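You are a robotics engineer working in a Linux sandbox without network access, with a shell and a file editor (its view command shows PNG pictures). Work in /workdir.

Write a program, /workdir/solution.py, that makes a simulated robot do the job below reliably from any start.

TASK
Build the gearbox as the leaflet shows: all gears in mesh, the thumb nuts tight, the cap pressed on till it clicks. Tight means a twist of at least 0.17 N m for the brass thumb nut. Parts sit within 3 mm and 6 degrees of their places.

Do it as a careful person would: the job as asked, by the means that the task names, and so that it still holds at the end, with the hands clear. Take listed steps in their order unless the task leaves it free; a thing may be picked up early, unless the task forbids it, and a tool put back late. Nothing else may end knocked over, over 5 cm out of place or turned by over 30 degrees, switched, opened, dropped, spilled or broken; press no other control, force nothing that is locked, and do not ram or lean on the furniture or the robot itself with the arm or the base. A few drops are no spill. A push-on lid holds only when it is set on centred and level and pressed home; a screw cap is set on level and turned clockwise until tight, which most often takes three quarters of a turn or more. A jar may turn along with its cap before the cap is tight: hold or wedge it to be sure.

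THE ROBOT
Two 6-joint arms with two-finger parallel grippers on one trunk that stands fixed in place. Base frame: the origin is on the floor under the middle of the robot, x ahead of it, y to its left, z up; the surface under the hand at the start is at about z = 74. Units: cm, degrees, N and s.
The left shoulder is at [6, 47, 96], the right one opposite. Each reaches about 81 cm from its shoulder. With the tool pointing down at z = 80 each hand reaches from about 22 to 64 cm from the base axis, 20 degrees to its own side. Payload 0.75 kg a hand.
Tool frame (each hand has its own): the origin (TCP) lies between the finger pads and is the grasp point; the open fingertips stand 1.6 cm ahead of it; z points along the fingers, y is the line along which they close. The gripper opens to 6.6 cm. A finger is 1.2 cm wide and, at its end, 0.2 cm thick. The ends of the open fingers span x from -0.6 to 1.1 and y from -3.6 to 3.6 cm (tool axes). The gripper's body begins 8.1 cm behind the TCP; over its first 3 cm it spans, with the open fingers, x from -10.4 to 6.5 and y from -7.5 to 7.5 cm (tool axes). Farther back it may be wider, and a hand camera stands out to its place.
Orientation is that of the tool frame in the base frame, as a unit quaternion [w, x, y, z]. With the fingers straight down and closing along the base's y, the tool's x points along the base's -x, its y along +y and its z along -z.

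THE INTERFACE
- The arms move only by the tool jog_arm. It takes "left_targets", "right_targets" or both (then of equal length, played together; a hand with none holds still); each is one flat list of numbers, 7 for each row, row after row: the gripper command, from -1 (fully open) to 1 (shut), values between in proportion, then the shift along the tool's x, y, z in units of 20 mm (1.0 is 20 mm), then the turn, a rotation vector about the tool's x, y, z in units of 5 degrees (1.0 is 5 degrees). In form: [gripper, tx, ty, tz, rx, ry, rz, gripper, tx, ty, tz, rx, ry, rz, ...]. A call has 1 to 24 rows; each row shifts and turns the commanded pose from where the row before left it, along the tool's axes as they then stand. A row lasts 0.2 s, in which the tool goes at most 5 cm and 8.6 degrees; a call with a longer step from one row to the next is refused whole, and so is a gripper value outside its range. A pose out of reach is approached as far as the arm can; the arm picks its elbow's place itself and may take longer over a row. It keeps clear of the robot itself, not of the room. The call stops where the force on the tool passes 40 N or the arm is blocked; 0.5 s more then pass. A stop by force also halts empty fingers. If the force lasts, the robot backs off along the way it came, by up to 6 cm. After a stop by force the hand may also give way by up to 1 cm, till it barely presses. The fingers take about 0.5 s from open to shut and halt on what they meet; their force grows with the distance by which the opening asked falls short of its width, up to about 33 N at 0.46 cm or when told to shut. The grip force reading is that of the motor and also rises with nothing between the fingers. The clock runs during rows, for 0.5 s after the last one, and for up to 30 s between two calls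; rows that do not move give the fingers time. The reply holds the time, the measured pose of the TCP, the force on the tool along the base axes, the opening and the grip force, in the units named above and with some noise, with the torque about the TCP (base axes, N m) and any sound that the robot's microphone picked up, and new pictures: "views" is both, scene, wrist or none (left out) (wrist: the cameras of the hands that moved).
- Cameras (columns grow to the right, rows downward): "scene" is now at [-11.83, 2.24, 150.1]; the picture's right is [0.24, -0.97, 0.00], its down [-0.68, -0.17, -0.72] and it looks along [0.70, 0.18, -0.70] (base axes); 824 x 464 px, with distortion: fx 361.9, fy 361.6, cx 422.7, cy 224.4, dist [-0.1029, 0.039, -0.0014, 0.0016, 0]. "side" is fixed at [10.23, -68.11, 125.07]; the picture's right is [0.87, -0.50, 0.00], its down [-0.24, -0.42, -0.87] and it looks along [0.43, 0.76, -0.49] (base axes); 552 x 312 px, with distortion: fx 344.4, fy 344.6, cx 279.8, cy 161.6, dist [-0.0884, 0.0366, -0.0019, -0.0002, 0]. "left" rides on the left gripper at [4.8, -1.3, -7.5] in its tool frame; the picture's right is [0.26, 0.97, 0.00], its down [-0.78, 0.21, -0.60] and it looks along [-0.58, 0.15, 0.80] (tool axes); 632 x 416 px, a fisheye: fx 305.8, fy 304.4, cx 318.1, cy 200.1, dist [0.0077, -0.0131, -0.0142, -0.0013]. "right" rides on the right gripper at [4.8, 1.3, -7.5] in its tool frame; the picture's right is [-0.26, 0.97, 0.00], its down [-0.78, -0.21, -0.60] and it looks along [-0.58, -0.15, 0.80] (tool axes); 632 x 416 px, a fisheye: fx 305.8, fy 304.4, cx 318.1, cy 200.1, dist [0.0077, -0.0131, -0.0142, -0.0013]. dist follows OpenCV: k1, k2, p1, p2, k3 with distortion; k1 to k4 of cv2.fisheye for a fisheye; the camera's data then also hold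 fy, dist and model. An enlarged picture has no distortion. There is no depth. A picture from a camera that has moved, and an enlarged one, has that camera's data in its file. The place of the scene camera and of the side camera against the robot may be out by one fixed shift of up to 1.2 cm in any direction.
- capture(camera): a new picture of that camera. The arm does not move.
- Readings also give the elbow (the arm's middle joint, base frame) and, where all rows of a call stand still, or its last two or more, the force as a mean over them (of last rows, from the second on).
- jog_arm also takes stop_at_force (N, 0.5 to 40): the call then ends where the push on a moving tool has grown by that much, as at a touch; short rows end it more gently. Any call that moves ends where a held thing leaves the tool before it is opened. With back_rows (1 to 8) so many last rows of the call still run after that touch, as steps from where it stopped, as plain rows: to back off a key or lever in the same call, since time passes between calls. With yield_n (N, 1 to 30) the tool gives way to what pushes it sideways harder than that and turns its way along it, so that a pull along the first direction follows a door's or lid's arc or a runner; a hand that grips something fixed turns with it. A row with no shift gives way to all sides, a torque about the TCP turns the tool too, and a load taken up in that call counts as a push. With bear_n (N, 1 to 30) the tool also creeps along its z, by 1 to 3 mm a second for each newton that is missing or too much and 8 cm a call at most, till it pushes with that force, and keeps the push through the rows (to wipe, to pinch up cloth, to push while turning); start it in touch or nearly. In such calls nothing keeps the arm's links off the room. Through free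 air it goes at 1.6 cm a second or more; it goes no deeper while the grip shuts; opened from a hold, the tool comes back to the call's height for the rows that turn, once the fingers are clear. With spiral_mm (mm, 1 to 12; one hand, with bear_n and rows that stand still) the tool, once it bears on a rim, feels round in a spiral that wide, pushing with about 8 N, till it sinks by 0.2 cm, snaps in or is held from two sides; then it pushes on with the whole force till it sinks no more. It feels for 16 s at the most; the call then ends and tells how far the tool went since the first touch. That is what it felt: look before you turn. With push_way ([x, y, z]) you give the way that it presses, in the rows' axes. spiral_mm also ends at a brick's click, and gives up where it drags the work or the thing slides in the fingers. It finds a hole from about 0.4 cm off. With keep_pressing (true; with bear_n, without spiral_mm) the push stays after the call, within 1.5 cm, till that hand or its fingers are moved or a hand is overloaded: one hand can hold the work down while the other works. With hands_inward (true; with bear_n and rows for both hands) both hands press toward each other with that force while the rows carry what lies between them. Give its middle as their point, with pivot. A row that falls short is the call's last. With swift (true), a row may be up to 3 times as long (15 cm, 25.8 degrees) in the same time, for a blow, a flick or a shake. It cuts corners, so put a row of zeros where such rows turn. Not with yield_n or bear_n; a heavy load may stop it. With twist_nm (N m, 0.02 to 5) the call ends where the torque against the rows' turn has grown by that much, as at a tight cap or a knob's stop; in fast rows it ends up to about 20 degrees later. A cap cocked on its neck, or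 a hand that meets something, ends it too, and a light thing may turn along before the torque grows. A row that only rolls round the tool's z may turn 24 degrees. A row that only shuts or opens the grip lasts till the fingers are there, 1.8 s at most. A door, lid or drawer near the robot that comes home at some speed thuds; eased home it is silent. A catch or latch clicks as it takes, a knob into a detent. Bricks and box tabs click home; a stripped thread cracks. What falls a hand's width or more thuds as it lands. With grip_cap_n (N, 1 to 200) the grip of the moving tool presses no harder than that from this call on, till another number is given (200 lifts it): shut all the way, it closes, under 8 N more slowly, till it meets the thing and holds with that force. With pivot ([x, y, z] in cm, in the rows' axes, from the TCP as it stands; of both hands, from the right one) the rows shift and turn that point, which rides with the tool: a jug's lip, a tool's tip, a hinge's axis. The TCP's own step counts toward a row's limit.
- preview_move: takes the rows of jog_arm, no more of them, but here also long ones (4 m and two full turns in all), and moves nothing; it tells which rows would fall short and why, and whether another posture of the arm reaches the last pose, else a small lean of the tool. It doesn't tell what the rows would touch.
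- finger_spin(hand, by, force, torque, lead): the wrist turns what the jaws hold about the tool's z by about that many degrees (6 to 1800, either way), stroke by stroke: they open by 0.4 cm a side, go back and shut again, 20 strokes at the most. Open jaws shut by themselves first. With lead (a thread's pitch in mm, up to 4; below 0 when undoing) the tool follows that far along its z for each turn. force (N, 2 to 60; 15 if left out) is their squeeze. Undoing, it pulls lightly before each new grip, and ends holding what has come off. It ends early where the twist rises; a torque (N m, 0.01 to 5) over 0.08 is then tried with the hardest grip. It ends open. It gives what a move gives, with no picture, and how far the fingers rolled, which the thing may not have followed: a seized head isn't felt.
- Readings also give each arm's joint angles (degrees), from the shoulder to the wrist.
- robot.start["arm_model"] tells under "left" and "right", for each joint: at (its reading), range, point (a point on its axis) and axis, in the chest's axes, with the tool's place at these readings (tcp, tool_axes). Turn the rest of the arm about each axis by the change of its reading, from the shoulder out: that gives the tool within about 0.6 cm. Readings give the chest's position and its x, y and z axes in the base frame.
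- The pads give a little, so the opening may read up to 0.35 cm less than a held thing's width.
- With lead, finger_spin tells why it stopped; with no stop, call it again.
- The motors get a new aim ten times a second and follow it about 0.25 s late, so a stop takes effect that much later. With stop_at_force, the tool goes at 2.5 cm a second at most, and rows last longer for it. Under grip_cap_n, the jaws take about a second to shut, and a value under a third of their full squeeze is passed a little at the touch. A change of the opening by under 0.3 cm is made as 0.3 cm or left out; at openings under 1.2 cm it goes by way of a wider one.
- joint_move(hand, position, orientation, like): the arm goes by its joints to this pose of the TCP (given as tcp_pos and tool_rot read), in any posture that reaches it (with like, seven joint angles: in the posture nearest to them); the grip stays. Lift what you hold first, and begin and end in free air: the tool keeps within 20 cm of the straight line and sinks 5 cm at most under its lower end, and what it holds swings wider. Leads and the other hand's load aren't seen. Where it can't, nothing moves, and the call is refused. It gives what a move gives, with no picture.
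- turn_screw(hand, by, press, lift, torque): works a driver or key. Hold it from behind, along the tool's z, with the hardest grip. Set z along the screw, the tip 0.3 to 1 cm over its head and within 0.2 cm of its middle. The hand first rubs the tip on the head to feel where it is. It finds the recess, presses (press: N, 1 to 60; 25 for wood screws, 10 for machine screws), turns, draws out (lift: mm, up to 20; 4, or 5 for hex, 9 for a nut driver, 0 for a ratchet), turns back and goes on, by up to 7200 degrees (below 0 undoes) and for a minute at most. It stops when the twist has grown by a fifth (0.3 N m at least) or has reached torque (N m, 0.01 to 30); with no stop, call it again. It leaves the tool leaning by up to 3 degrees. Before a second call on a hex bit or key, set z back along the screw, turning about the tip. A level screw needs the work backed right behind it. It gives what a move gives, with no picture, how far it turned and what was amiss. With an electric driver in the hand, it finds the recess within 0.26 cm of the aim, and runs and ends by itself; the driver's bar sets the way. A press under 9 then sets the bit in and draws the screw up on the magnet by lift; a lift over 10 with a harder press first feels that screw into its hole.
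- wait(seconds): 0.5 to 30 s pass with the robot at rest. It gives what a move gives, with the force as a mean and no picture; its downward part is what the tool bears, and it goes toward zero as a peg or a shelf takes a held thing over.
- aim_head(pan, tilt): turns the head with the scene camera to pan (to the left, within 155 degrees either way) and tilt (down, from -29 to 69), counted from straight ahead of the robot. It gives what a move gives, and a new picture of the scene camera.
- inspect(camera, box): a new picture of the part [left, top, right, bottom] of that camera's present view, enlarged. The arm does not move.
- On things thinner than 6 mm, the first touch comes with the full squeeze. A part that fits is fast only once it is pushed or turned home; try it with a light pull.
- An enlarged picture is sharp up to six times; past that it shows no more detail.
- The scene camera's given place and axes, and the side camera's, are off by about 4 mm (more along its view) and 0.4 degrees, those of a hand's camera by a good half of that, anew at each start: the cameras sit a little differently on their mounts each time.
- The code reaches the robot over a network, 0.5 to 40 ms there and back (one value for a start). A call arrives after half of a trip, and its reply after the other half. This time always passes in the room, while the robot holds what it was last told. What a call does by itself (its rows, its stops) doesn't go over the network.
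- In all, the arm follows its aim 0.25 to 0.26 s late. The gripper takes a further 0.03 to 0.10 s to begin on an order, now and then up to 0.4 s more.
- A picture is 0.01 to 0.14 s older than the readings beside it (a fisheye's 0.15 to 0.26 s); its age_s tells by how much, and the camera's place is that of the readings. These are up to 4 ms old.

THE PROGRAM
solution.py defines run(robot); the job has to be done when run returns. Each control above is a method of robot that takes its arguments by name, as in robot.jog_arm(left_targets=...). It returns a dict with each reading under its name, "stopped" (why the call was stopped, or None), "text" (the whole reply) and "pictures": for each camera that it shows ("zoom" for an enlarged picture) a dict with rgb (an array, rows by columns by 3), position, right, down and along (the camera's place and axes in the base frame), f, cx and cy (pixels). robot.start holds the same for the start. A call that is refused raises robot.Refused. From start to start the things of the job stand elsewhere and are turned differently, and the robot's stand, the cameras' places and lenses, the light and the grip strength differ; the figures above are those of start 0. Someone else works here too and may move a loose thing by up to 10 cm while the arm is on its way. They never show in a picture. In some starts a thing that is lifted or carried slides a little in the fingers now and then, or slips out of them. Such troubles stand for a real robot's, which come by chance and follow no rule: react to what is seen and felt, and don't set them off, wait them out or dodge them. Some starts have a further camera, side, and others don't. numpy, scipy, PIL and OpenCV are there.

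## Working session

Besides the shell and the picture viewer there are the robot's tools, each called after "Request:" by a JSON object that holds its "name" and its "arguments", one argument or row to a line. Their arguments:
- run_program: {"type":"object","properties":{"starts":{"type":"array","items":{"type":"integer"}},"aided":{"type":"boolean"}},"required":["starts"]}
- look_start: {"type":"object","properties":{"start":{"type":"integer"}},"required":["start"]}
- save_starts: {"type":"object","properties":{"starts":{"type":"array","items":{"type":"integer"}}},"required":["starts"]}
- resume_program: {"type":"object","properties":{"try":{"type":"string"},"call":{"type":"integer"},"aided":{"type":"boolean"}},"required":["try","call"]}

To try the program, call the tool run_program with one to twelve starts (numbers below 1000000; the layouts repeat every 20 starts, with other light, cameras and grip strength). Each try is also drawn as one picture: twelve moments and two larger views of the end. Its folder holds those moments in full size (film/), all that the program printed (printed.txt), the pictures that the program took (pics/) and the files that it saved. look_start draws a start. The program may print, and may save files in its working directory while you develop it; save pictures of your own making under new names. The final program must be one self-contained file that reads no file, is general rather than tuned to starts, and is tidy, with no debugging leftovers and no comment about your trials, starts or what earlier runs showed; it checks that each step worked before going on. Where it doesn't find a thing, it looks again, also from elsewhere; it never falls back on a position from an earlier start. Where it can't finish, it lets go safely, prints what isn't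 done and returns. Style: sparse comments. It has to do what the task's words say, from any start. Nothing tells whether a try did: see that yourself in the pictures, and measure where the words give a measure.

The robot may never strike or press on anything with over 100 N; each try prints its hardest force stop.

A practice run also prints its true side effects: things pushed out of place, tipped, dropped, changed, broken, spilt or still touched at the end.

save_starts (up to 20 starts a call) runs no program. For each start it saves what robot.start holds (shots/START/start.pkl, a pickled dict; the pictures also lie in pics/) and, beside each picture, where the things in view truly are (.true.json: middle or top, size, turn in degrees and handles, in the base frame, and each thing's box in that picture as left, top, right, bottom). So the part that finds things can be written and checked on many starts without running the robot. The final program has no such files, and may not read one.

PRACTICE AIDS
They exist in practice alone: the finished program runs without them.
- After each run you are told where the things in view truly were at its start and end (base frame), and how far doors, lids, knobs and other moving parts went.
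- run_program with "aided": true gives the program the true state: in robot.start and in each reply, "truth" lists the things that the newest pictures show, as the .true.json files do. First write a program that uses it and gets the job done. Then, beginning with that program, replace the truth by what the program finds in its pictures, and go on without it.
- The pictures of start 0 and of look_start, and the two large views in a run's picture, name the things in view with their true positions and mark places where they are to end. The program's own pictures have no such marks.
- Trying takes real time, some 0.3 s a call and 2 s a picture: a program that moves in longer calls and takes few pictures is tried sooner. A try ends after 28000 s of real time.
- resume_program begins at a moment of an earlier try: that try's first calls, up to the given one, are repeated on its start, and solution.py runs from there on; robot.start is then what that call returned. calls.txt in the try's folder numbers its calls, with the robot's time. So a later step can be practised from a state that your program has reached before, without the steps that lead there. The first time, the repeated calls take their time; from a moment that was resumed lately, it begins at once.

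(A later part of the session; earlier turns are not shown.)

```bash
cd /workdir && cat src/a_geom.py src/b_parts.py
```

```text
"""Builds the planetary gearbox: bearings, ring, planets, sun, cover, thumb nuts, crank, cap.

Units are cm, degrees and N. A pose is a 4 x 4 matrix; a part's origin is the middle of its foot.
"""
from collections import namedtuple
from contextlib import suppress
from functools import lru_cache
from itertools import product

import cv2
import numpy as np
from scipy.spatial import ConvexHull, cKDTree
from scipy.spatial.transform import Rotation

X, Y, Z = np.eye(3)
TIP = 1.6
Fit = namedtuple('Fit', 'T support information')


def rot(v):
    return cv2.Rodrigues(np.radians(np.asarray(v, float)))[0]


def rotvec(R):
    return np.degrees(Rotation.from_matrix(R[:3, :3]).as_rotvec())


def pose(p=(0, 0, 0), R=None, yaw=0.0):
    T = np.eye(4)
    T[:3, :3] = rot(Z * yaw) if R is None else R
    T[:3, 3] = p
    return T


def inv(T):
    return pose(-T[:3, :3].T @ T[:3, 3], T[:3, :3].T)


def apply(T, P):
    return np.asarray(P, float) @ T[:3, :3].T + T[:3, 3]


def nudge(d):
    return pose(d[:3], rot(d[3:]))


def offset(T):
    return np.r_[T[:3, 3], rotvec(T)]


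def difference(A, B):
    """The shift and turn from B to A, along the base's axes."""
    return np.r_[A[:3, 3] - B[:3, 3], rotvec(A[:3, :3] @ B[:3, :3].T)]


def yaw_of(T):
    return np.degrees(np.arctan2(T[1, 0] - T[0, 1], T[0, 0] + T[1, 1]))


def tilt_of(T):
    return np.degrees(np.arccos(np.clip(T[2, 2], -1, 1)))


def wrap(a, period=360.0):
    return (a + period / 2) % period - period / 2


def heading(a):
    return np.array([np.cos(np.radians(a)), np.sin(np.radians(a)), 0.0])


def bearing_of(v):
    return np.degrees(np.arctan2(v[1], v[0]))


def norm(v):
    return float(np.linalg.norm(v))


def polar(r, a):
    a = np.radians(a)
    return np.stack([r * np.cos(a), r * np.sin(a)], -1)


def circle(r, centre=(0, 0), n=36):
    return polar(r, np.arange(n) * 360 / n) + centre[:2]


def box(x0, x1, y0, y1):
    return np.array([[x0, y0], [x1, y0], [x1, y1], [x0, y1]], float)


def repeated(points, n):
    return np.vstack([np.asarray(points, float) @ rot(Z * 360 * k / n)[:2, :2].T for k in range(n)])


def mirrored(half):
    """An outline's half at y <= 0, followed by its mirror image."""
    half = np.asarray(half, float)
    return np.vstack([half, half[::-1] * [1, -1]])


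class Layer:
    """Outlines (the first is the outer one) drawn out from z0 to z1.

    `edges` names those that show in pictures: top, bottom, sides."""
    CELL = 0.025

    def __init__(self, z0, z1, edges, *outlines):
        self.z0, self.z1, self.edges, self.outlines = z0, z1, edges, outlines
        self.corner = outlines[0].min(0) - 4 * self.CELL
        w, h = ((outlines[0].max(0) - self.corner) / self.CELL + 5).astype(int)
        grid = np.zeros((h, w), np.uint8)
        cv2.fillPoly(grid, [np.int32((o - self.corner) / self.CELL * 16) for o in outlines], 1, shift=4)
        self.grid = cv2.erode(grid, np.ones((3, 3), np.uint8)) > 0

    def hides(self, P, eye):
        d = eye - P
        dz = np.where(np.abs(d[:, 2]) < 1e-6, 1e-6, d[:, 2])
        a, b = (self.z0 + 0.015 - P[:, 2]) / dz, (self.z1 - 0.015 - P[:, 2]) / dz
        lo, hi = np.maximum(np.minimum(a, b), 0), np.minimum(np.maximum(a, b), 1)
        hidden = np.zeros(len(P), bool)
        k = np.nonzero(hi > lo)[0]
        t = lo[k, None] + (hi - lo)[k, None] * np.linspace(0, 1, 14)
        cell = np.rint((P[k, None, :2] + t[..., None] * d[k, None, :2] - self.corner) / self.CELL).astype(int)
        h, w = self.grid.shape
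        hidden[k] = self.grid[cell[..., 1].clip(0, h - 1), cell[..., 0].clip(0, w - 1)].any(1)
        return hidden


class Shape:
    """A rigid thing made of layers, with points and tangents along the edges of all but the first `blank` ones."""

    def __init__(self, step, *layers, blank=0):
        self.step, self.layers, self.drawn = step, layers, layers[blank:]
        self.height = max(layer.z1 for layer in layers)
        middle, self.radius = cv2.minEnclosingCircle(np.float32(np.vstack([layer.outlines[0] for layer in layers])))
        self.middle = np.r_[middle, 0]
        points, tangents = [np.zeros((0, 3))], [np.zeros((0, 3))]
        for layer in self.drawn:
            for outline in layer.outlines:
                d = np.roll(outline, -1, 0) - outline
                length = np.hypot(*d.T)
                n = np.maximum(1, np.rint(length / step)).astype(int)
                i = np.repeat(np.arange(len(outline)), n)
                share = (np.arange(len(i)) - np.repeat(np.cumsum(n) - n, n) + 0.5) / n[i]
                for letter, z in (('t', layer.z1), ('b', layer.z0)):
                    if letter in layer.edges:
                        points.append(np.c_[outline[i] + share[:, None] * d[i], np.full(len(i), z)])
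                        tangents.append(np.c_[d[i] / length[i, None], np.zeros(len(i))])
        self.points, self.tangents = np.vstack(points), np.vstack(tangents)

    def edges(self, eye):
        points, tangents = [self.points], [self.tangents]
        for layer in self.drawn:
            if 's' in layer.edges:
                outline = layer.outlines[0]
                d, e = np.roll(outline, -1, 0) - outline, eye[:2] - outline
                facing = d[:, 0] * e[:, 1] - d[:, 1] * e[:, 0] < 0
                n = max(2, int((layer.z1 - layer.z0) / self.step))
                z = layer.z0 + (layer.z1 - layer.z0) * (np.arange(n) + 0.5) / n
                for corner in outline[facing != np.roll(facing, 1)]:
                    points.append(np.c_[np.tile(corner, (n, 1)), z])
                    tangents.append(np.tile(Z, (n, 1)))
        return np.vstack(points), np.vstack(tangents)

    def hides(self, P, eye):
        hidden = np.zeros(len(P), bool)
        for layer in self.layers:
            hidden |= layer.hides(P, eye)
        return hidden


class Solid:
    """The convex hull of some corners."""

    def __init__(self, corners):
        self.corners, self.hull = np.asarray(corners, float), ConvexHull(corners)
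        self.planes = self.hull.equations

    def distance(self, P):
        return (P @ self.planes[:, :3].T + self.planes[:, 3]).max(1)

    def edges(self, eye):
        facing = self.planes[:, :3] @ eye + self.planes[:, 3] > 0
        ends = np.array([self.corners[np.delete(self.hull.simplices[i], k)] for i in np.nonzero(facing)[0]
                         for k in range(3) if not facing[self.hull.neighbors[i, k]]])
        d = ends[:, 1] - ends[:, 0]
        share = np.linspace(0.04, 0.96, 24)[:, None, None]
        return (ends[:, 0] + share * d).reshape(-1, 3), np.tile(d / np.linalg.norm(d, axis=1)[:, None], (24, 1))

    def hides(self, P, eye):
        return P[:, 2] < TIP - 3.5


def gear_layers():
    full = repeated(mirrored([(1.41, -0.24), (1.8, -0.235), (2.07, -0.065)]), 12)
    roof = repeated(mirrored([(1.41, -0.147), (1.8, -0.1), (2.07, -0.038)]), 12)
    return Layer(0.1, 1.0, 't', full), Layer(1.0, 1.2, 't', roof)


def base_shape():
    plate = repeated(polar(1.18, np.linspace(0, 90, 6)) + 6.105, 4)
    layers = [Layer(0.2, 1.2, 't', plate), Layer(1.2, 1.4, 'b', circle(7.155, n=120), circle(6.65, n=120)),
              Layer(1.4, 1.61, 't', circle(7.155, n=120), circle(6.78, n=120)),
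              Layer(0, 3.41, 'ts', box(-10.03, -9.18, -1.96, 1.96)), Layer(0, 1.2, '', box(-9.18, -7, -1.96, 1.96))]
    for p in PINS:
        layers += [Layer(1.2, 1.33, 't', circle(0.535, p, 14)), Layer(1.33, 2.5, 's', circle(0.38, p, 24)),
                   Layer(2.5, 2.75, 't', circle(0.265, p, 12))]
    for p in STUDS:
        layers += [Layer(1.2, 3.68, 'tbs', circle(0.645, p, 20)), Layer(3.68, 5.72, 's', circle(0.3, p, 24)),
                   Layer(5.72, 5.82, 't', circle(0.2, p, 12))]
    return Shape(0.25, *layers)


def bearing_shape():
    return Shape(0.12, Layer(0, 0.7, 'ts', circle(1.08), circle(0.445, n=18)),
                 Layer(0.69, 0.7, 't', circle(0.935), circle(0.62, n=24)))


def ring_shape():
    def teeth(root, tip):
        return repeated([(5.745, -root), (5.167, -tip), (5.167, tip), (5.745, root)], 36)
    return Shape(0.3, Layer(0, 0.95, '', circle(6.6, n=120), teeth(0.34, 0.1)),
                 Layer(0.95, 1.19, 't', circle(6.528, n=120), teeth(0.196, 0.063)))


def planet_shape():
    return Shape(0.16, *gear_layers(), Layer(1.2, 2.2, 'tbs', circle(1.104)),
                 Layer(2.2, 2.3, 't', circle(1.005), circle(0.448, n=18)))


def sun_shape():
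    return Shape(0.16, *gear_layers(), Layer(1.2, 5.4, 'tbs', circle(0.95)), Layer(5.4, 6.25, 'tbs', circle(0.75, n=6)),
                 Layer(6.25, 6.4, 't', circle(0.618, n=6)), Layer(6.4, 7.1, 'ts', circle(0.403, n=16)),
                 Layer(7.1, 7.2, 't', circle(0.302, n=16)))


def cover_shape():
    arm = np.vstack([polar(1.81, np.linspace(-55, -25.9, 4)), polar(1.112, np.linspace(-134.7, -45.3, 7)) + (4.2, 0),
                     [(6.6, -0.79)]])
    outline = repeated(mirrored(arm), 3)
    holes = [circle(0.341, p, 12) for p in polar(4.2, np.array([0, 120, 240]))]
    legs = [Layer(0, 1.31, 'bs', leg) for leg in repeated(box(5.82, 6.6, -0.79, 0.79), 3).reshape(3, 4, 2)]
    return Shape(0.25, Layer(1.31, 1.5, 'b', outline), Layer(1.5, 2.2, 't', outline, circle(1.03, n=24), *holes), *legs)


def nut_shape():
    return Shape(0.12, Layer(0.35, 1.45, 'bs', circle(1.15)), Layer(1.45, 1.6, 't', circle(1.045), circle(0.341, n=14)))


def crank_shape():
    arm = mirrored([(1.07, -0.74), (5.45, -0.74), (5.8, -0.364)])
    return Shape(0.2, Layer(0, 0.2, 'b', circle(1.303)), Layer(0.2, 0.95, 'ts', circle(1.303), circle(0.768, n=6)),
                 Layer(0, 0.89, 't', arm), Layer(1.6, 2.9, 's', circle(0.74, (5, 0), 24)),
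                 Layer(2.9, 3.29, 't', circle(0.507, (5, 0), 18)))


def cap_shape():
    return Shape(0.12, Layer(0, 1.21, 'tbs', circle(1.003)), Layer(1.21, 1.4, '', circle(0.3, n=8)))


def fingers(gap, length=4.5):
    """The two tapering fingers, from their tips back, in the tool's axes."""
    return [Solid([(x, side * (gap / 2 + y), TIP - h) for h in (0, length) for x in (-0.18 - 0.365 * h, 0.83 + 0.183 * h)
                   for y in (0.1 * h, 0.14 + 0.48 * h)]) for side in (1, -1)]


def block(xs, ys, zs):
    return Solid([(x, y, z) for x in xs for y in ys for z in zs])


def knuckles(gap):
    """The fingers' thick roots."""
    return [Solid([(x, side * (gap / 2 + y), TIP - h) for h, xs, ys in (
        (4.5, (-1.85, 1.7), (0.45, 2.3)), (5.6, (-2.3, 2.0), (0.55, 2.6)), (6.6, (-2.7, 3.0), (0.65, 2.6)),
        (9.2, (-2.9, 3.0), (0.7, 2.6))) for x in xs for y in ys]) for side in (1, -1)]


PINS = np.vstack([(0, 0), polar(3.6, np.array([90, 210, 330]))])
STUDS = polar(4.2, np.array([30, 150, 270]))
SHAPES = dict(base=base_shape(), bearing=bearing_shape(), ring=ring_shape(), planet=planet_shape(), sun=sun_shape(),
              cover=cover_shape(), nut=nut_shape(), crank=crank_shape(), cap=cap_shape())
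SHAFT = Shape(0.06, *SHAPES['sun'].layers[3:])
LANDMARKS = dict(SHAPES, **{kind: Shape(SHAPES[kind].step, *SHAPES[kind].layers, blank=blank)
                            for kind, blank in dict(ring=2, planet=3, sun=7, nut=1, crank=5, cap=2).items()})
PERIODS = dict(base=360, bearing=0, ring=10, planet=30, sun=60, cover=120, nut=0, crank=360, cap=0)
PALM = [block((-2.8, 3.3), (-7.5, 7.5), (-7.6, -11)), block((3.3, 6.5), (-2.3, 2.3), (-7.2, -10)),
        block((-11.5, 0), (-3, 3), (-9.8, -16)), block((-5, 5), (-5, 5), (-11, -24))]


def alone(kind):
    return [(SHAPES[kind], np.eye(4))]


@lru_cache(None)
def hand_solids(gap):
    return fingers(gap) + knuckles(gap) + PALM
```

```bash
cd /workdir && cat src/c_view.py src/d_arm.py
```

```text
def camera_pose(picture):
    axes = np.column_stack([picture['right'], picture['down'], picture['along']])
    return pose(picture['position'], Rotation.from_matrix(axes).as_matrix())


def enlarge(robot, camera, lens, middle, half):
    """An enlarged picture `half` to either side of `middle`, both given in the plane 1 cm before the camera."""
    size = np.array(lens['rgb'].shape[1::-1])
    ends = np.array([[middle[0] + k * half, middle[1], 1] for k in (-1, 1)])
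    K = np.array([[lens['f'], 0, lens['cx']], [0, lens.get('fy', lens['f']), lens['cy']], [0, 0, 1.0]])
    if lens.get('model') == 'fisheye':
        uv = cv2.fisheye.distortPoints(ends[None, :, :2].copy(), K, np.array(lens['dist'], float))[0]
    else:
        uv = cv2.projectPoints(ends, np.zeros(3), np.zeros(3), K, np.array(lens.get('dist', np.zeros(5)), float))[0][:, 0]
    extent = np.array([np.clip(abs(uv[1, 0] - uv[0, 0]) / 2, 25, size[0] / 2), 6])
    centre = np.clip(uv.mean(0), extent, size - extent)
    return robot.inspect(camera=camera, box=np.r_[centre - extent, centre + extent].astype(int).tolist())['pictures']['zoom']


def panorama(robot, pan, tilt):
    """The whole work area in one large picture, pieced together from enlargements of the head camera."""
    lens = robot.aim_head(pan=pan, tilt=tilt)['pictures']['scene']
    f, size = 1700.0, np.array([2100, 800])
    total, weight = np.zeros((*size[::-1], 3), np.float32), np.zeros((*size[::-1], 1), np.float32)
    for middle in [(x, y) for x in (0, -0.4, 0.4) for y in (-0.113, 0.113)]:
        tile = enlarge(robot, 'scene', lens, middle, 0.225)
        k = f / tile['f']
        M = np.array([[k, 0, size[0] / 2 - k * tile['cx']], [0, k, size[1] / 2 - k * tile['cy']]])
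        share = np.minimum.outer(*[np.minimum(np.arange(n), np.arange(n)[::-1]) for n in tile['rgb'].shape[:2]])
        image = cv2.warpAffine(np.float32(tile['rgb']), M, size, flags=cv2.INTER_CUBIC, borderMode=cv2.BORDER_REPLICATE)
        share = cv2.warpAffine(np.float32(share), M, size)[..., None]
        total, weight = total + image * share, weight + share
    rgb = np.uint8((total / np.maximum(weight, 1e-3)).clip(0, 255))
    return View(rgb, f, size / 2, camera_pose(tile))


class View:
    """An enlarged (pinhole) picture and the pose of its camera."""

    def __init__(self, rgb, f, centre, T):
        self.rgb, self.f, self.centre, self.T = rgb, f, np.array(centre, float), T
        self.size = np.array(self.rgb.shape[1::-1])
        self.image = cv2.GaussianBlur(np.float32(self.rgb / 255.0) ** 0.75 * 255, (0, 0), 0.8)
        self.masked = np.zeros(self.rgb.shape[:2], np.uint8)

    def crop(self, point, radius):
        uv, half = self.project(point), radius * self.f / norm(point - self.T[:3, 3]) + 20
        lo = np.clip(uv - half, 0, self.size - 16).astype(int)
        hi = np.clip(uv + half, lo + 16, self.size).astype(int)
        return View(self.rgb[lo[1]:hi[1], lo[0]:hi[0]], self.f, self.centre - lo, self.T)

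    def project(self, P):
        Q = apply(inv(self.T), P)
        return self.centre + self.f * Q[..., :2] / np.maximum(Q[..., 2:], 0.5)

    def on_level(self, uv, z):
        ray = self.T[:3, :3] @ np.r_[(np.asarray(uv) - self.centre) / self.f, 1]
        return self.T[:3, 3] + ray * (z - self.T[2, 3]) / ray[2]

    def cover(self, solids, T, margin):
        """Leaves out what lies behind these solids."""
        for solid in solids:
            outline = cv2.convexHull(np.int32(self.project(apply(T, solid.corners)).clip(-9000, 9000)))
            cv2.fillPoly(self.masked, [outline], 1)
            cv2.polylines(self.masked, [outline], True, 1, int(2 * margin * self.f / 10) + 1)

    def shows(self, uv, margin=4):
        ok = ((uv > margin) & (uv < self.size - 1 - margin)).all(1)
        cell = np.rint(uv[ok]).astype(int)
        ok[ok] = self.masked[cell[:, 1], cell[:, 0]] == 0
        return ok

    def visible(self, parts, T, others=()):
        """Edge points and tangents, in the frame T, of `parts` (shape, pose in T) that the camera sees."""
        eye = apply(inv(T), self.T[:3, 3])
        found = []
        for shape, S in parts:
            P, D = shape.edges(apply(inv(S), eye))
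            found.append(np.c_[apply(S, P), D @ S[:3, :3].T])
        found = np.vstack(found)
        found = found[self.shows(self.project(apply(T, found[:, :3])))]
        for shape, S in list(parts) + [(shape, inv(T) @ W) for shape, W in others]:
            found = found[~shape.hides(apply(inv(S), found[:, :3]), apply(inv(S), eye))]
        return found[:, :3], found[:, 3:]

    def normals(self, P, D, T):
        uv = self.project(apply(T, P))
        d = self.project(apply(T, P + 0.01 * D)) - uv
        return uv, d[:, ::-1] * [1, -1] / (np.hypot(*d.T)[:, None] + 1e-9)

    def profiles(self, uv, normal, reach):
        """Colour contrast across each edge point, from -reach to reach pixels."""
        line = uv[:, None] + np.arange(-reach - 1, reach + 2)[None, :, None] * normal[:, None]
        along = (normal[:, ::-1] * [1, -1])[:, None]
        colour = sum(cv2.remap(self.image, np.float32(line + k * along), None, cv2.INTER_LINEAR,
                               borderMode=cv2.BORDER_REPLICATE) for k in (-1.5, 0, 1.5)) / 3
        return np.linalg.norm(colour[:, 2:] - colour[:, :-2], axis=2) / 2

    def nearest_edges(self, uv, normal, reach):
        g = self.profiles(uv, normal, reach + 1)
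        left, mid, right = g[:, :-2], g[:, 1:-1], g[:, 2:]
        place = np.arange(-reach, reach + 1) + ((left - right) / np.minimum(2 * (left - 2 * mid + right), -1e-6)).clip(-1, 1)
        strength = (mid >= left) * (mid > right) * mid ** 2 / (mid ** 2 + 6 ** 2)
        best = np.argmax(strength * np.exp(-(place / reach) ** 2 * 1.5), 1)
        rows = np.arange(len(uv))
        return place[rows, best], strength[rows, best]

    def edge_maps(self, blur):
        """For eight directions, how near each pixel is to a sharp edge facing that way."""
        gx, gy = cv2.Sobel(self.image, -1, 1, 0) / 8, cv2.Sobel(self.image, -1, 0, 1) / 8
        xx, xy, yy = (gx * gx).sum(2), (gx * gy).sum(2), (gy * gy).sum(2)
        power, angle = xx + yy, np.arctan2(2 * xy, xx - yy)
        strength = power / (power + 7 ** 2) * (self.masked == 0)
        maps = []
        for k in range(8):
            m = np.float32(strength * np.maximum(np.cos(angle - k * np.pi / 4), 0) ** 2)
            m = cv2.dilate(m, np.ones((blur, blur), np.uint8))
            maps.append(cv2.GaussianBlur(m, (0, 0), blur / 2) - 0.5 * cv2.blur(m, (6 * blur + 1, 6 * blur + 1)))
        return np.array(maps)

    def search(self, parts, guesses, reach, others=(), level=False, keep=3):
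        """The best poses found by sliding each guess up to `reach` cm across the picture."""
        scale = self.f / norm(guesses[0][:3, 3] - self.T[:3, 3])
        stride = int(np.clip(round(reach * scale / 18), 2, 4))
        maps = self.edge_maps(stride + 1 | 1)
        span = int(reach * scale / stride + 1)
        pad = span * stride + 2
        maps = np.pad(maps, ((0, 0), (pad, pad), (pad, pad)))
        ranked = []
        for T in guesses:
            P, D = self.visible(parts, T, others)
            if len(P) < 12:
                continue
            uv, normal = self.normals(P, D, T)
            facing = np.rint(np.arctan2(normal[:, 1], normal[:, 0]) / np.pi * 8).astype(int) % 8
            score = np.zeros((2 * span + 1, 2 * span + 1), np.float32)
            for k, (u, v) in zip(facing, np.rint(uv).astype(int) + 2):
                score += maps[k, v:v + 2 * span * stride + 1:stride, u:u + 2 * span * stride + 1:stride]
            score /= len(P) + 10
            middle = apply(T, P.mean(0))
            for _ in range(2):
                v, u = np.unravel_index(score.argmax(), score.shape)
                shift = (np.array([u, v]) - span) * stride
                if level:
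                    move = pose(self.on_level(self.project(middle) + shift, middle[2]) - middle)
                else:
                    move = self.T @ nudge(np.degrees([0, 0, 0, -shift[1], shift[0], 0]) / self.f) @ inv(self.T)
                ranked.append((score[v, u], move @ T))
                score[max(v - 2, 0):v + 3, max(u - 2, 0):u + 3] = -1
        return [T for _, T in sorted(ranked, key=lambda item: -item[0])[:keep]]

    def refine(self, parts, T, sigma, others=(), prior=None, reaches=(9, 6, 4, 3, 2)):
        """Fits the edges to the picture, held to `prior` by `sigma`. The support is the share of edges found."""
        prior = T if prior is None else prior
        stiffness = np.diag(1 / np.asarray(sigma, float) ** 2)
        for i, reach in enumerate(reaches):
            if i % 2 == 0:
                P, D = self.visible(parts, T, others)
            if len(P) < 12:
                return Fit(T, 0.0, np.zeros((6, 6)))
            uv, normal = self.normals(P, D, T)
            miss, strength = self.nearest_edges(uv, normal, reach)
            J = np.column_stack([((self.project(apply(T @ nudge(e), P)) - uv) * normal).sum(1) * 1e3
                                 for e in np.eye(6) * 1e-3])
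            away, step = offset(inv(prior) @ T), np.zeros(6)
            for _ in range(4):
                w = strength / (1 + ((miss - J @ step) / (0.25 * reach)) ** 2) ** 2 * 40 / max(len(P), 120)
                step = np.linalg.solve(J.T @ (J * w[:, None]) + stiffness, J.T @ (w * miss) - stiffness @ away)
            T = T @ nudge(step)
        return Fit(T, np.sum(strength * np.exp(-(miss - J @ step) ** 2 / 1.5)) / (len(P) + 5), J.T @ (J * w[:, None]))

    def locate(self, parts, guesses, reach, sigma, others=(), level=False, keep=3):
        fits = [self.refine(parts, T, sigma, others) for T in self.search(parts, guesses, reach, others, level, keep)]
        return max(fits, key=lambda fit: fit.support, default=Fit(guesses[0], 0.0, np.zeros((6, 6))))



class Setback(Exception):
    """A step went wrong and has to be tried afresh."""


def tool_down(yaw, lean=0.0):
    """The tool's axes with the camera looking along `yaw` and the fingers leaning that way."""
    return rot(Z * yaw) @ rot(-Y * lean) @ np.diag([-1.0, 1, -1])


def between(A, B, share):
    return pose(A[:3, 3] + share * (B[:3, 3] - A[:3, 3]), A[:3, :3] @ rot(share * rotvec(inv(A) @ B)))


class Chain:
    """The kinematics of one arm's six moving joints."""
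    JOINTS = [0, 1, 3, 4, 5, 6]

    def __init__(self, model, chest):
        self.zero = np.array(model['at'])[self.JOINTS]
        self.range = np.array(model['range'])[self.JOINTS]
        self.points = np.array(model['point'])[self.JOINTS] + chest
        self.axes = np.array([a / np.linalg.norm(a) for a in np.array(model['axis'])[self.JOINTS]])
        self.tool = pose(np.array(model['tcp']) + chest, Rotation.from_matrix(np.array(model['tool_axes']).T).as_matrix())
        self.shoulder = self.points[1]
        self.length = norm(self.points[2] - self.points[1]) + norm(self.points[4] - self.points[2])
        self.hand = norm(self.tool[:3, 3] - self.points[4])
        self.hand_of_roll = np.sign(self.axes[5] @ self.tool[:3, 2])

    def forward(self, q):
        """The tool's pose, its Jacobian and the places of the joints."""
        R, t, axes, points = np.eye(3), np.zeros(3), [], []
        for axis, point, angle in zip(self.axes, self.points, q - self.zero):
            axes.append(R @ axis)
            points.append(R @ point + t)
            R = R @ rot(axis * angle)
            t = points[-1] - R @ point
        T, axes, points = pose(t, R) @ self.tool, np.array(axes), np.array(points)
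        return T, np.vstack([np.radians(np.cross(axes, T[:3, 3] - points)).T, axes.T]), points

    def inverse(self, goal, q):
        for _ in range(40):
            T, J, _ = self.forward(q)
            step = np.linalg.solve(J.T @ J + 1e-5 * np.eye(6), J.T @ difference(goal, T))
            q = q + step * min(1, 15 / (np.abs(step).max() + 1e-9))
            if np.abs(step).max() < 1e-3:
                break
        return q

    def stretch(self, T):
        """How far the wrist is from the shoulder with the tool at T."""
        return norm(T[:3, 3] - self.hand * T[:3, 2] - self.shoulder)

    def wrist(self, T):
        """Roughly how far the wrist is swivelled, bent and rolled with the tool at T."""
        d = T[:3, 3] - self.hand * T[:3, 2] - self.shoulder
        side = heading(bearing_of(d) + 90)
        forearm = rot(side * np.degrees(np.arccos(min(norm(d) / self.length, 1)))) @ d / norm(d)
        hinge = np.cross(forearm, T[:3, 2])
        hinge /= norm(hinge) + 1e-9
        return np.degrees(np.arccos([hinge @ side, forearm @ T[:3, 2], hinge @ T[:3, 1]]))


class Arm:
    """One arm, steered in joint space against the slack that friction gives each joint."""
    STIFFNESS = np.array([3.75, 3.75, 5.4, 1.5, 1.5, 0.25])

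    def __init__(self, robot, side):
        self.robot, self.side = robot, side
        self.chain = Chain(robot.start['arm_model'][side], np.array(robot.start['chest position']))
        self.error = np.zeros(15)
        self.slack = np.array([[-0.15, -1.5, -0.3, -0.25, -0.35, -0.25], [0.15, 0.4, 0.45, 0.25, 0.15, 0.25]])
        self.grip, self.held, self.partner, self.clicks = -1.0, None, None, 0
        self.read(robot.start)
        self.lens = robot.start['pictures'][side]
        self.mount = inv(self.told) @ camera_pose(self.lens)
        self.command = self.q.copy()
        self.sent = self.chain.forward(self.q)[0]

    def read(self, reply):
        self.reply = reply
        self.clicks += any(sound in reply.get('text', '') for sound in ('click', 'snap'))
        self.gap = reply[self.side + '_finger_gap']
        w, x, y, z = reply[self.side + '_tool_rot']
        self.told = pose(reply[self.side + '_tcp_pos'], Rotation.from_quat([x, y, z, w]).as_matrix())
        q = np.array(reply[self.side + '_joint angles'])[Chain.JOINTS]
        T, J, _ = self.chain.forward(q)
        weight = np.repeat([100, 20], 3)
        self.q = q + np.linalg.lstsq(np.vstack([J * weight[:, None], 25 * np.eye(6)]),
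                                     np.r_[difference(self.told, T) * weight, np.zeros(6)], rcond=None)[0]

    @property
    def tool(self):
        return pose(self.error[12:]) @ self.chain.forward(self.q + self.error[:6])[0]

    def camera(self, q, error):
        return pose(error[12:]) @ self.chain.forward(q + error[:6])[0] @ nudge(error[6:12]) @ self.mount

    def look(self, point, radius):
        """An enlarged picture of everything within `radius` of `point`."""
        self.send([self.command])
        T = self.camera(self.q, self.error)
        p = apply(inv(T), point)
        picture = enlarge(self.robot, self.side, self.lens, p / p[2], radius * norm(p) / p[2] ** 2)
        view = View(picture['rgb'], picture['f'], (picture['cx'], picture['cy']), T)
        view.cover(hand_solids(round(self.gap, 1))[:4], self.tool, 0.12)
        return view

    def azimuth(self, p):
        return bearing_of(p - self.chain.shoulder)

    def distance(self, p):
        return np.linalg.norm(p[..., :2] - self.chain.shoulder[:2], axis=-1)

    def stretch(self, T):
        return self.chain.stretch(pose(-self.error[12:]) @ T)

    def open(self, gap):
        self.grip = float(np.clip(1 - gap / 3.3, -1, 1))
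        self.send([self.command])

    def shut(self):
        self.grip = 1.0
        self.send([self.command] * 2)

    def joints_for(self, T, near):
        return self.chain.inverse(pose(-self.error[12:]) @ T, near + self.error[:6]) - self.error[:6]

    def jog(self, rows, **stops):
        """Plays rows. A stop makes the measured pose the commanded one, for both arms."""
        reply = self.robot.jog_arm(views='none', **{self.side + '_targets': np.ravel(rows).tolist()}, **stops)
        self.read(reply)
        if reply['stopped'] or 'out of reach' in reply['text']:
            for arm in [self, self.partner][:2 if reply['stopped'] else 1]:
                arm.read(reply)
                arm.command, arm.sent = arm.q.copy(), arm.told
            raise Setback(reply['stopped'] or 'the arm fell short')

    def send(self, commands):
        rows = []
        for q in commands:
            goal, start = self.chain.forward(q)[0], self.sent
            d = offset(inv(start) @ goal)
            count = int(max(norm(d[:3]) / 4.9, norm(d[3:]) / 8.5)) + 1
            for k in range(count):
                T = between(start, goal, (k + 1) / count)
                rows.append(np.r_[self.grip, offset(inv(self.sent) @ T) / np.repeat([2, 5], 3)])
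                self.sent = T
        self.command = np.array(commands[-1])
        for k in range(0, len(rows), 24):
            self.jog(rows[k:k + 24])

    def follow(self, path, gain=0.4):
        """Runs through joint targets, leading each joint by its slack, and learns that slack."""
        command, last, run, commands = self.command, self.q, np.zeros(6), []
        for q in path:
            step = np.where(np.abs(q - last) > 0.08, q - last, 0)
            run = np.where(step * run < 0, 0, run) + step
            command = np.where(step != 0, q + np.where(step > 0, self.slack[1], self.slack[0]), command)
            last = last + step
            commands.append(command)
        self.send(commands)
        for side, sign in enumerate((-1, 1)):
            self.slack[side] += (run * sign > 0.2) * gain * (command - self.q - self.slack[side])

    def move(self, *goals, pace=3.5):
        path, q, start = [], self.q, self.tool
        for goal in goals:
            d = offset(inv(start) @ goal)
            count = int(max(norm(d[:3]) / pace, norm(d[3:]) / 7.5)) + 1
            for k in range(count):
                q = self.joints_for(between(start, goal, (k + 1) / count), q)
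                path.append(q)
            start = goal
        self.follow(path)

    def shift(self, d, rows=1):
        goal = pose(d) @ self.sent
        self.send([self.chain.inverse(between(self.sent, goal, (k + 1) / rows), self.command) for k in range(rows)])

    def jump(self, T):
        q = self.joints_for(T, self.q)
        T = self.chain.forward(q)[0]
        x, y, z, w = Rotation.from_matrix(T[:3, :3]).as_quat()
        self.read(self.robot.joint_move(hand=self.side, position=T[:3, 3].tolist(), orientation=[w, x, y, z],
                                        like=np.insert(q, 2, 0).tolist()))
        self.command, self.sent = q, T

    def miss(self, point, target):
        """How far beside `target` the shoulder joint alone would lower `point` of the tool, and its height over it."""
        T, J, _ = self.chain.forward(self.q + self.error[:6])
        way = J[:3, 1] + np.cross(np.radians(J[3:, 1]), T[:3, :3] @ point)
        d = target - apply(self.tool, point)
        return d - way * d[2] / way[2], -d[2]

    def line_up(self, goal, point, tolerance, height=1.1):
        """Brings `point` of the tool to rest over the place that it has with the tool at `goal`."""
        target = apply(goal, point)
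        slope = Z + heading(self.azimuth(target)) * (self.chain.shoulder[2] - target[2]) / self.distance(target)
        hover = pose(height * slope) @ goal
        for _ in range(4):
            if self.miss(point, target)[1] < height + 0.8:
                self.move(pose(1.5 * Z) @ hover, pace=1.5)
            self.move(hover, pace=1.5)
            for count in range(16):
                miss, over = self.miss(point, target)
                log('   line', miss[:2] * 10, round(over * 10, 1))  #dbg
                if over < 0.06:
                    break
                if over > height + 0.6:
                    self.shift(miss - (over - height) * slope)
                elif norm(miss) < tolerance + 0.006 * count:
                    return
                else:
                    self.shift(miss * min(1, 0.5 + 0.04 / norm(miss)))
            height += 0.2
        raise Setback('the hand does not come to rest in line')

    def over(self, goal, point):
        return (apply(self.tool, point) - apply(goal, point))[2]

    def dip(self, goal, point, spare, beyond):
        """Lowers `point` to within `spare` of its height at `goal` by the shoulder alone, which keeps it in line."""
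        middle, play = self.slack.mean(0), 0.2 * np.ptp(self.slack, axis=0)
        command = self.q + np.clip(self.command - self.q, middle - play, middle + play)
        command[1], drop = self.command[1], -self.chain.forward(self.q)[1][2, 1]
        for _ in range(5):
            over = self.over(goal, point)
            if over < spare:
                break
            most = self.q[1] + self.slack[1, 1] + (over + beyond) / drop + 1.0
            command[1] = min(command[1] + max(over + beyond, 0.3) / drop, max(most, command[1] + 0.1))
            self.send([command])
        log(' dip', (apply(self.tool, point) - apply(goal, point)) * 10)  #dbg
        return self.over(goal, point)

    def push(self, goal, point, force):
        """Shifts `point` toward its place at `goal`, with each joint wound up for a plumb push of `force` on top."""
        q = self.joints_for(pose(apply(goal, point) - apply(self.tool, point)) @ self.tool, self.q)
        share = np.clip((q - self.q) / 0.4, -1, 1)
        share[1] = 1
        torque = np.degrees(self.chain.forward(q)[1][2]) / 100 * force
        command = q + self.slack.mean(0) + np.ptp(self.slack, axis=0) / 2 * share - torque / self.STIFFNESS
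        self.send(np.linspace(self.command, command, 3)[1:])

    def lower(self, goal, point, force, stride=0.6, stray=1.0):
        """Goes straight down to `goal`, pushing up to `force` on what resists. Gives how far short it ends."""
        push, step, short = 0.0, stride, self.over(goal, point)
        for _ in range(24):
            if short < 0.08 or norm((apply(self.tool, point) - apply(goal, point))[:2]) > stray:
                break
            self.push(pose(max(short - step, -0.1) * Z) @ goal, point, push)
            before, short = short, self.over(goal, point)
            log('   lower', push, (apply(self.tool, point) - apply(goal, point)) * 10, self.reply[self.side + '_contact_force'])  #dbg
            step = stride if before - short > 0.25 else 0.1
            if before - short < 0.1:
                if push >= force or self.reply[self.side + '_contact_force'][2] > 34:
                    break
                push = min(push + 3, force)
        return short

    def relax(self):
        self.send(np.linspace(self.command, self.q + self.slack.mean(0), 3)[1:])

    def rise(self, height):
        self.move(pose(1.2 * Z) @ self.tool, pose(height * Z) @ self.tool, pace=1.5)

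    def roll_rows(self, angle, step=23.9):
        """Rows that turn the last joint alone to `angle`, clockwise as seen along the fingers."""
        turn = angle - self.command[5] * self.chain.hand_of_roll
        count = int(abs(turn) / step) + 1
        self.sent = self.sent @ pose(yaw=turn)
        self.command = np.r_[self.command[:5], angle * self.chain.hand_of_roll]
        return [[self.grip, 0, 0, 0, 0, 0, turn / count / 5]] * count

    def regrip(self, angle, gap):
        """Opens, rolls to `angle` and shuts."""
        self.grip, still = 1 - gap / 3.3, [0] * 6
        self.jog([[self.grip] + still] + self.roll_rows(angle) + [[self.grip] + still, [1.0] + still])
        self.grip = 1.0

    def creep(self, turn):
        """Rolls on a little and gives the torque."""
        self.jog(self.roll_rows(self.command[5] * self.chain.hand_of_roll + turn))
        return self.reply[self.side + '_wrist_torque'][2]
```

```bash
cd /workdir && cat src/e_table.py src/f_rig.py
```

```text
def opened(mask, rows, columns):
    return cv2.morphologyEx(np.uint8(mask), cv2.MORPH_OPEN, np.ones((rows, columns), np.uint8))


class Chart:
    """A picture of the table redrawn as seen from straight above."""
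    CELL, CORNER, SIZE = 0.25, np.array([18.0, -60.0]), (230, 480)
    # hue and its tolerance, least and most saturation, least and most brightness against the table
    TINTS = dict(base=(0, 180, 0, 0.2, 0.3, 0.92), ring=(222, 22, 0.25, 1, 0.3, 9), cover=(0, 180, 0, 0.18, 1.0, 9),
                 sun=(44, 14, 0.62, 1, 0.3, 9), planet=(19, 12, 0.4, 1, 0.3, 9), crank=(0, 14, 0.25, 1, 0.5, 9),
                 bearing=(0, 16, 0.27, 1, 0.55, 9), cap=(130, 40, 0.2, 1, 0.3, 9), nut=(39, 16, 0.66, 1, 0.3, 9))

    def __init__(self, view, table):
        self.view, self.table = view, table
        self.cells = np.moveaxis(np.indices(self.SIZE), 0, -1) * self.CELL + self.CORNER
        self.smooth = cv2.GaussianBlur(view.rgb, (0, 0), 1.0)
        self.wood = np.median(self.colours(0)[60:160, 160:360].reshape(-1, 3), 0)
        self.leaflet = self.behind_leaflets()
        bare = self.tinted(0, 38, 13, 0.11, 0.62, 0.5, 1.25) | self.tinted(0, 0, 180, 0, 0.2, 0.93, 1.25)
        labels = cv2.connectedComponents(opened(bare & ~self.leaflet, 5, 5), connectivity=4)[1]
        self.bare = labels == np.bincount(labels[60:160, 160:360].ravel(), minlength=2)[1:].argmax() + 1

    def colours(self, height):
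        uv = self.view.project(np.dstack([self.cells, np.full(self.SIZE, self.table + height)]))
        return cv2.remap(self.smooth, np.float32(uv), None, cv2.INTER_LINEAR)

    def tinted(self, height, hue, tolerance, pale, vivid, dark, bright):
        balanced = np.float32(self.colours(height) / self.wood * (1, 0.89, 0.71))
        h, s, v = cv2.split(cv2.cvtColor(balanced, cv2.COLOR_RGB2HSV))
        return (np.abs(wrap(h - hue)) <= tolerance) & (s >= pale) & (s <= vivid) & (v > dark) & (v < bright)

    def behind_leaflets(self):
        """The cells beyond the long thin shadows at the leaflets' feet."""
        dark = np.uint8(self.tinted(0, 0, 180, 0, 1, 0.01, 0.45) & (self.cells[..., 0] > 48))
        lines = cv2.HoughLinesP(dark - opened(dark, 8, 8), 1, np.pi / 360, 60, minLineLength=72, maxLineGap=5)
        feet = np.zeros(self.SIZE, np.uint8)
        for u0, v0, u1, v1 in [] if lines is None else lines.reshape(-1, 4):
            if abs(v1 - v0) < 0.2 * abs(u1 - u0):
                more = np.array([u1 - u0, v1 - v0]) / np.hypot(u1 - u0, v1 - v0) * 30
                cv2.line(feet, np.int32((u0, v0) - more).tolist(), np.int32((u1, v1) + more).tolist(), 1)
        return np.maximum.accumulate(feet) > 0

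    def at(self, grid, points):
        cell = np.rint((points - self.CORNER) / self.CELL).astype(int).clip(0, np.array(self.SIZE) - 1)
        return grid[cell[..., 0], cell[..., 1]]

    def raster(self, outlines, margin):
        mask = np.zeros(self.SIZE, np.uint8)
        for outline in outlines:
            hull = cv2.convexHull(np.int32((np.asarray(outline)[:, :2] - self.CORNER)[:, ::-1] / self.CELL))
            cv2.fillPoly(mask, [hull], 1)
            cv2.polylines(mask, [hull], True, 1, int(2 * margin / self.CELL) + 1)
        return mask > 0

    def clutter(self, known, area):
        """Points on the highest things that would fit the patches which no `known` points explain."""
        eye = self.view.T[:3, 3]
        shadows = [np.vstack([P, eye + (P - eye) * (self.table - eye[2]) / (P[:, 2:] - eye[2])]) for P in known]
        patch = opened(~self.bare & ~self.leaflet & ~self.raster(shadows, 1.3) & area, 7, 7)
        points, standing = [np.zeros((0, 3))], patch > 0
        for height in np.arange(1, 16, 2.0):
            k = (eye[2] - self.table) / (eye[2] - self.table - height)
            cell = np.float32((eye[:2] + (self.cells - eye[:2]) * k - self.CORNER) / self.CELL)
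            standing &= cv2.remap(patch, cell[..., 1], cell[..., 0], cv2.INTER_NEAREST) > 0
            cells = self.cells[::4, ::4][standing[::4, ::4]]
            points.append(np.c_[cells, np.full(len(cells), self.table + height + 0.5)])
        feet = self.cells[:, ::6][np.diff(self.leaflet[:, ::6], axis=0, prepend=False)]
        points += [np.c_[feet + (0.35 * height, 0), np.full(len(feet), self.table + height)] for height in range(1, 30, 2)]
        return np.vstack(points)

    def candidates(self, kind, foot, taken):
        """Middles of the patches that have the part's colour and size, the likeliest first."""
        shape = SHAPES[kind]
        mask = np.float32(self.tinted(foot + min(shape.height, 1.2), *self.TINTS[kind]))
        n = int((1.3 * shape.radius + 1) / self.CELL)
        r = np.hypot(*np.indices((2 * n + 1, 2 * n + 1)) - n) / n
        score = cv2.GaussianBlur(cv2.filter2D(mask, -1, (1 - 2 * r ** 2) * (r < 1) / n ** 2), (0, 0), 1.5)
        peaks = (score == cv2.dilate(score, np.ones((n | 1, n | 1), np.uint8))) & (score > 0.02)
        rim = (r > 0.75) & (r < 1)
        peaks &= (cv2.filter2D(np.float32(self.bare), -1, rim / rim.sum()) > (0.08 if foot else 0.4)) & ~self.leaflet
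        for centre, radius in taken:
            peaks &= np.linalg.norm(self.cells - centre[:2], axis=2) > radius
        ranked = sorted(zip(self.cells[peaks], score[peaks]), key=lambda peak: -peak[1])
        return [(np.r_[p, self.table + foot], s) for p, s in ranked]

    def find(self, kind, count, foot=0.0, taken=()):
        """Poses of up to `count` upright parts of one kind, outside the circles `taken`."""
        shape, period, fits, found = SHAPES[kind], PERIODS[kind], [], []
        for p, tint in self.candidates(kind, foot, taken)[:2 * count + 5]:
            guesses = [pose(p, yaw=a) @ pose(-shape.middle) for a in np.arange(0, max(period, 1), min(6, period / 4) or 1)]
            view = self.view.crop(p + Z * shape.height / 2, shape.radius + shape.height / 2 + 2.5)
            sigma = [1, 1, 1 if kind == 'base' else 0.01, 0.3, 0.3, 5 if period else 0.01]
            fit = view.locate(alone(kind), guesses, 2.2 if shape.radius > 2 else 1.2, sigma, level=True)
            fits.append((fit.support + 0.3 * min(tint, 0.5), fit.T))
        for quality, T in sorted(fits, key=lambda fit: -fit[0]):
            if quality > 0.55 and all(norm(T[:3, 3] - other[:3, 3]) > 1.5 for other in found):
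                found.append(T)
        return found[:count]


class Rig:
    """A Kalman filter over both arms' joint and camera errors and the pose of the gearbox base."""
    SPREAD = np.array([1.2, 0.5, 0.5, 3.3, 2.2, 3.5, 0.2, 0.2, 0.2, 0.3, 0.3, 0.3, 0.5, 0.4, 0.15])

    def __init__(self, arms, base):
        self.arms = arms
        self.state = np.r_[np.zeros(30), base[:3, 3], yaw_of(base)]
        self.covariance = np.diag(np.r_[self.SPREAD, self.SPREAD, 1, 1, 1, 1] ** 2)
        self.random = np.random.default_rng(0)

    def errors(self, arm, state):
        return state[15 * self.arms.index(arm):][:15]

    @property
    def base(self):
        return pose(self.state[30:33], yaw=self.state[33])

    def loosen(self, shift, turn):
        self.covariance[30:, 30:] += np.diag([shift, shift, 0, turn]) ** 2

    def update(self, predict, measured, information):
        noise = np.linalg.inv(information + 1e-3 * np.eye(6)) + np.diag(np.repeat([0.02, 0.06], 3) ** 2)
        x, back = self.state, inv(measured)
        for _ in range(4):
            miss = offset(back @ predict(x))
            H = np.column_stack([(offset(back @ predict(x + e)) - miss) * 100 for e in np.eye(34) / 100])
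            gain = self.covariance @ H.T @ np.linalg.inv(H @ self.covariance @ H.T + noise)
            x = self.state - gain @ (miss + H @ (self.state - x))
        self.state, self.covariance = x, self.covariance - gain @ H @ self.covariance
        self.covariance = (self.covariance + self.covariance.T) / 2
        for arm in self.arms:
            arm.error = self.errors(arm, x)

    def see_base(self, arm, view, parts, others=()):
        """Finds the base with `parts` on it in a hand camera's picture and learns from it."""
        def predict(x):
            return inv(arm.camera(arm.q, self.errors(arm, x))) @ pose(x[30:33], yaw=x[33])

        expected = view.T @ predict(self.state)
        guesses = [view.T @ predict(x) for x in self.random.multivariate_normal(self.state, self.covariance, 200)]
        shift, turn = np.std([offset(inv(expected) @ T) for T in guesses], 0).reshape(2, 3).max(1)
        guesses = [expected] + guesses[:int(6 * turn ** 2)]
        sigma = np.repeat([0.3 + shift, 1 + turn], 3)
        reaches = (14, 12, 9, 9, 6, 4, 3, 2) if turn > 1 else (9, 6, 4, 3, 2)
        fits = [view.refine(parts, T, sigma, others, reaches=reaches)
                for T in view.search(parts, guesses, min(0.6 + 2 * shift, 4), others, keep=8 if turn > 1 else 2)]
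        fit = max(fits, key=lambda fit: fit.support, default=None)
        if fit is None or fit.support < 0.29:
            return None
        self.update(predict, inv(view.T) @ fit.T, fit.information)
        self.fit = fit  #dbg
        view.T = arm.camera(arm.q, arm.error)
        return fit.support

    def see_fingers(self, arm, view):
        parts = [(finger, np.eye(4)) for finger in fingers(arm.gap)]
        view.masked[:] = 0
        fit = view.locate(parts, [arm.tool], 0.8, np.repeat([0.3, 0.5], 3))
        self.fit = fit  #dbg
        if fit.support > 0.4:
            self.update(lambda x: inv(nudge(self.errors(arm, x)[6:12]) @ arm.mount), inv(view.T) @ fit.T, fit.information)
        return fit.support
```

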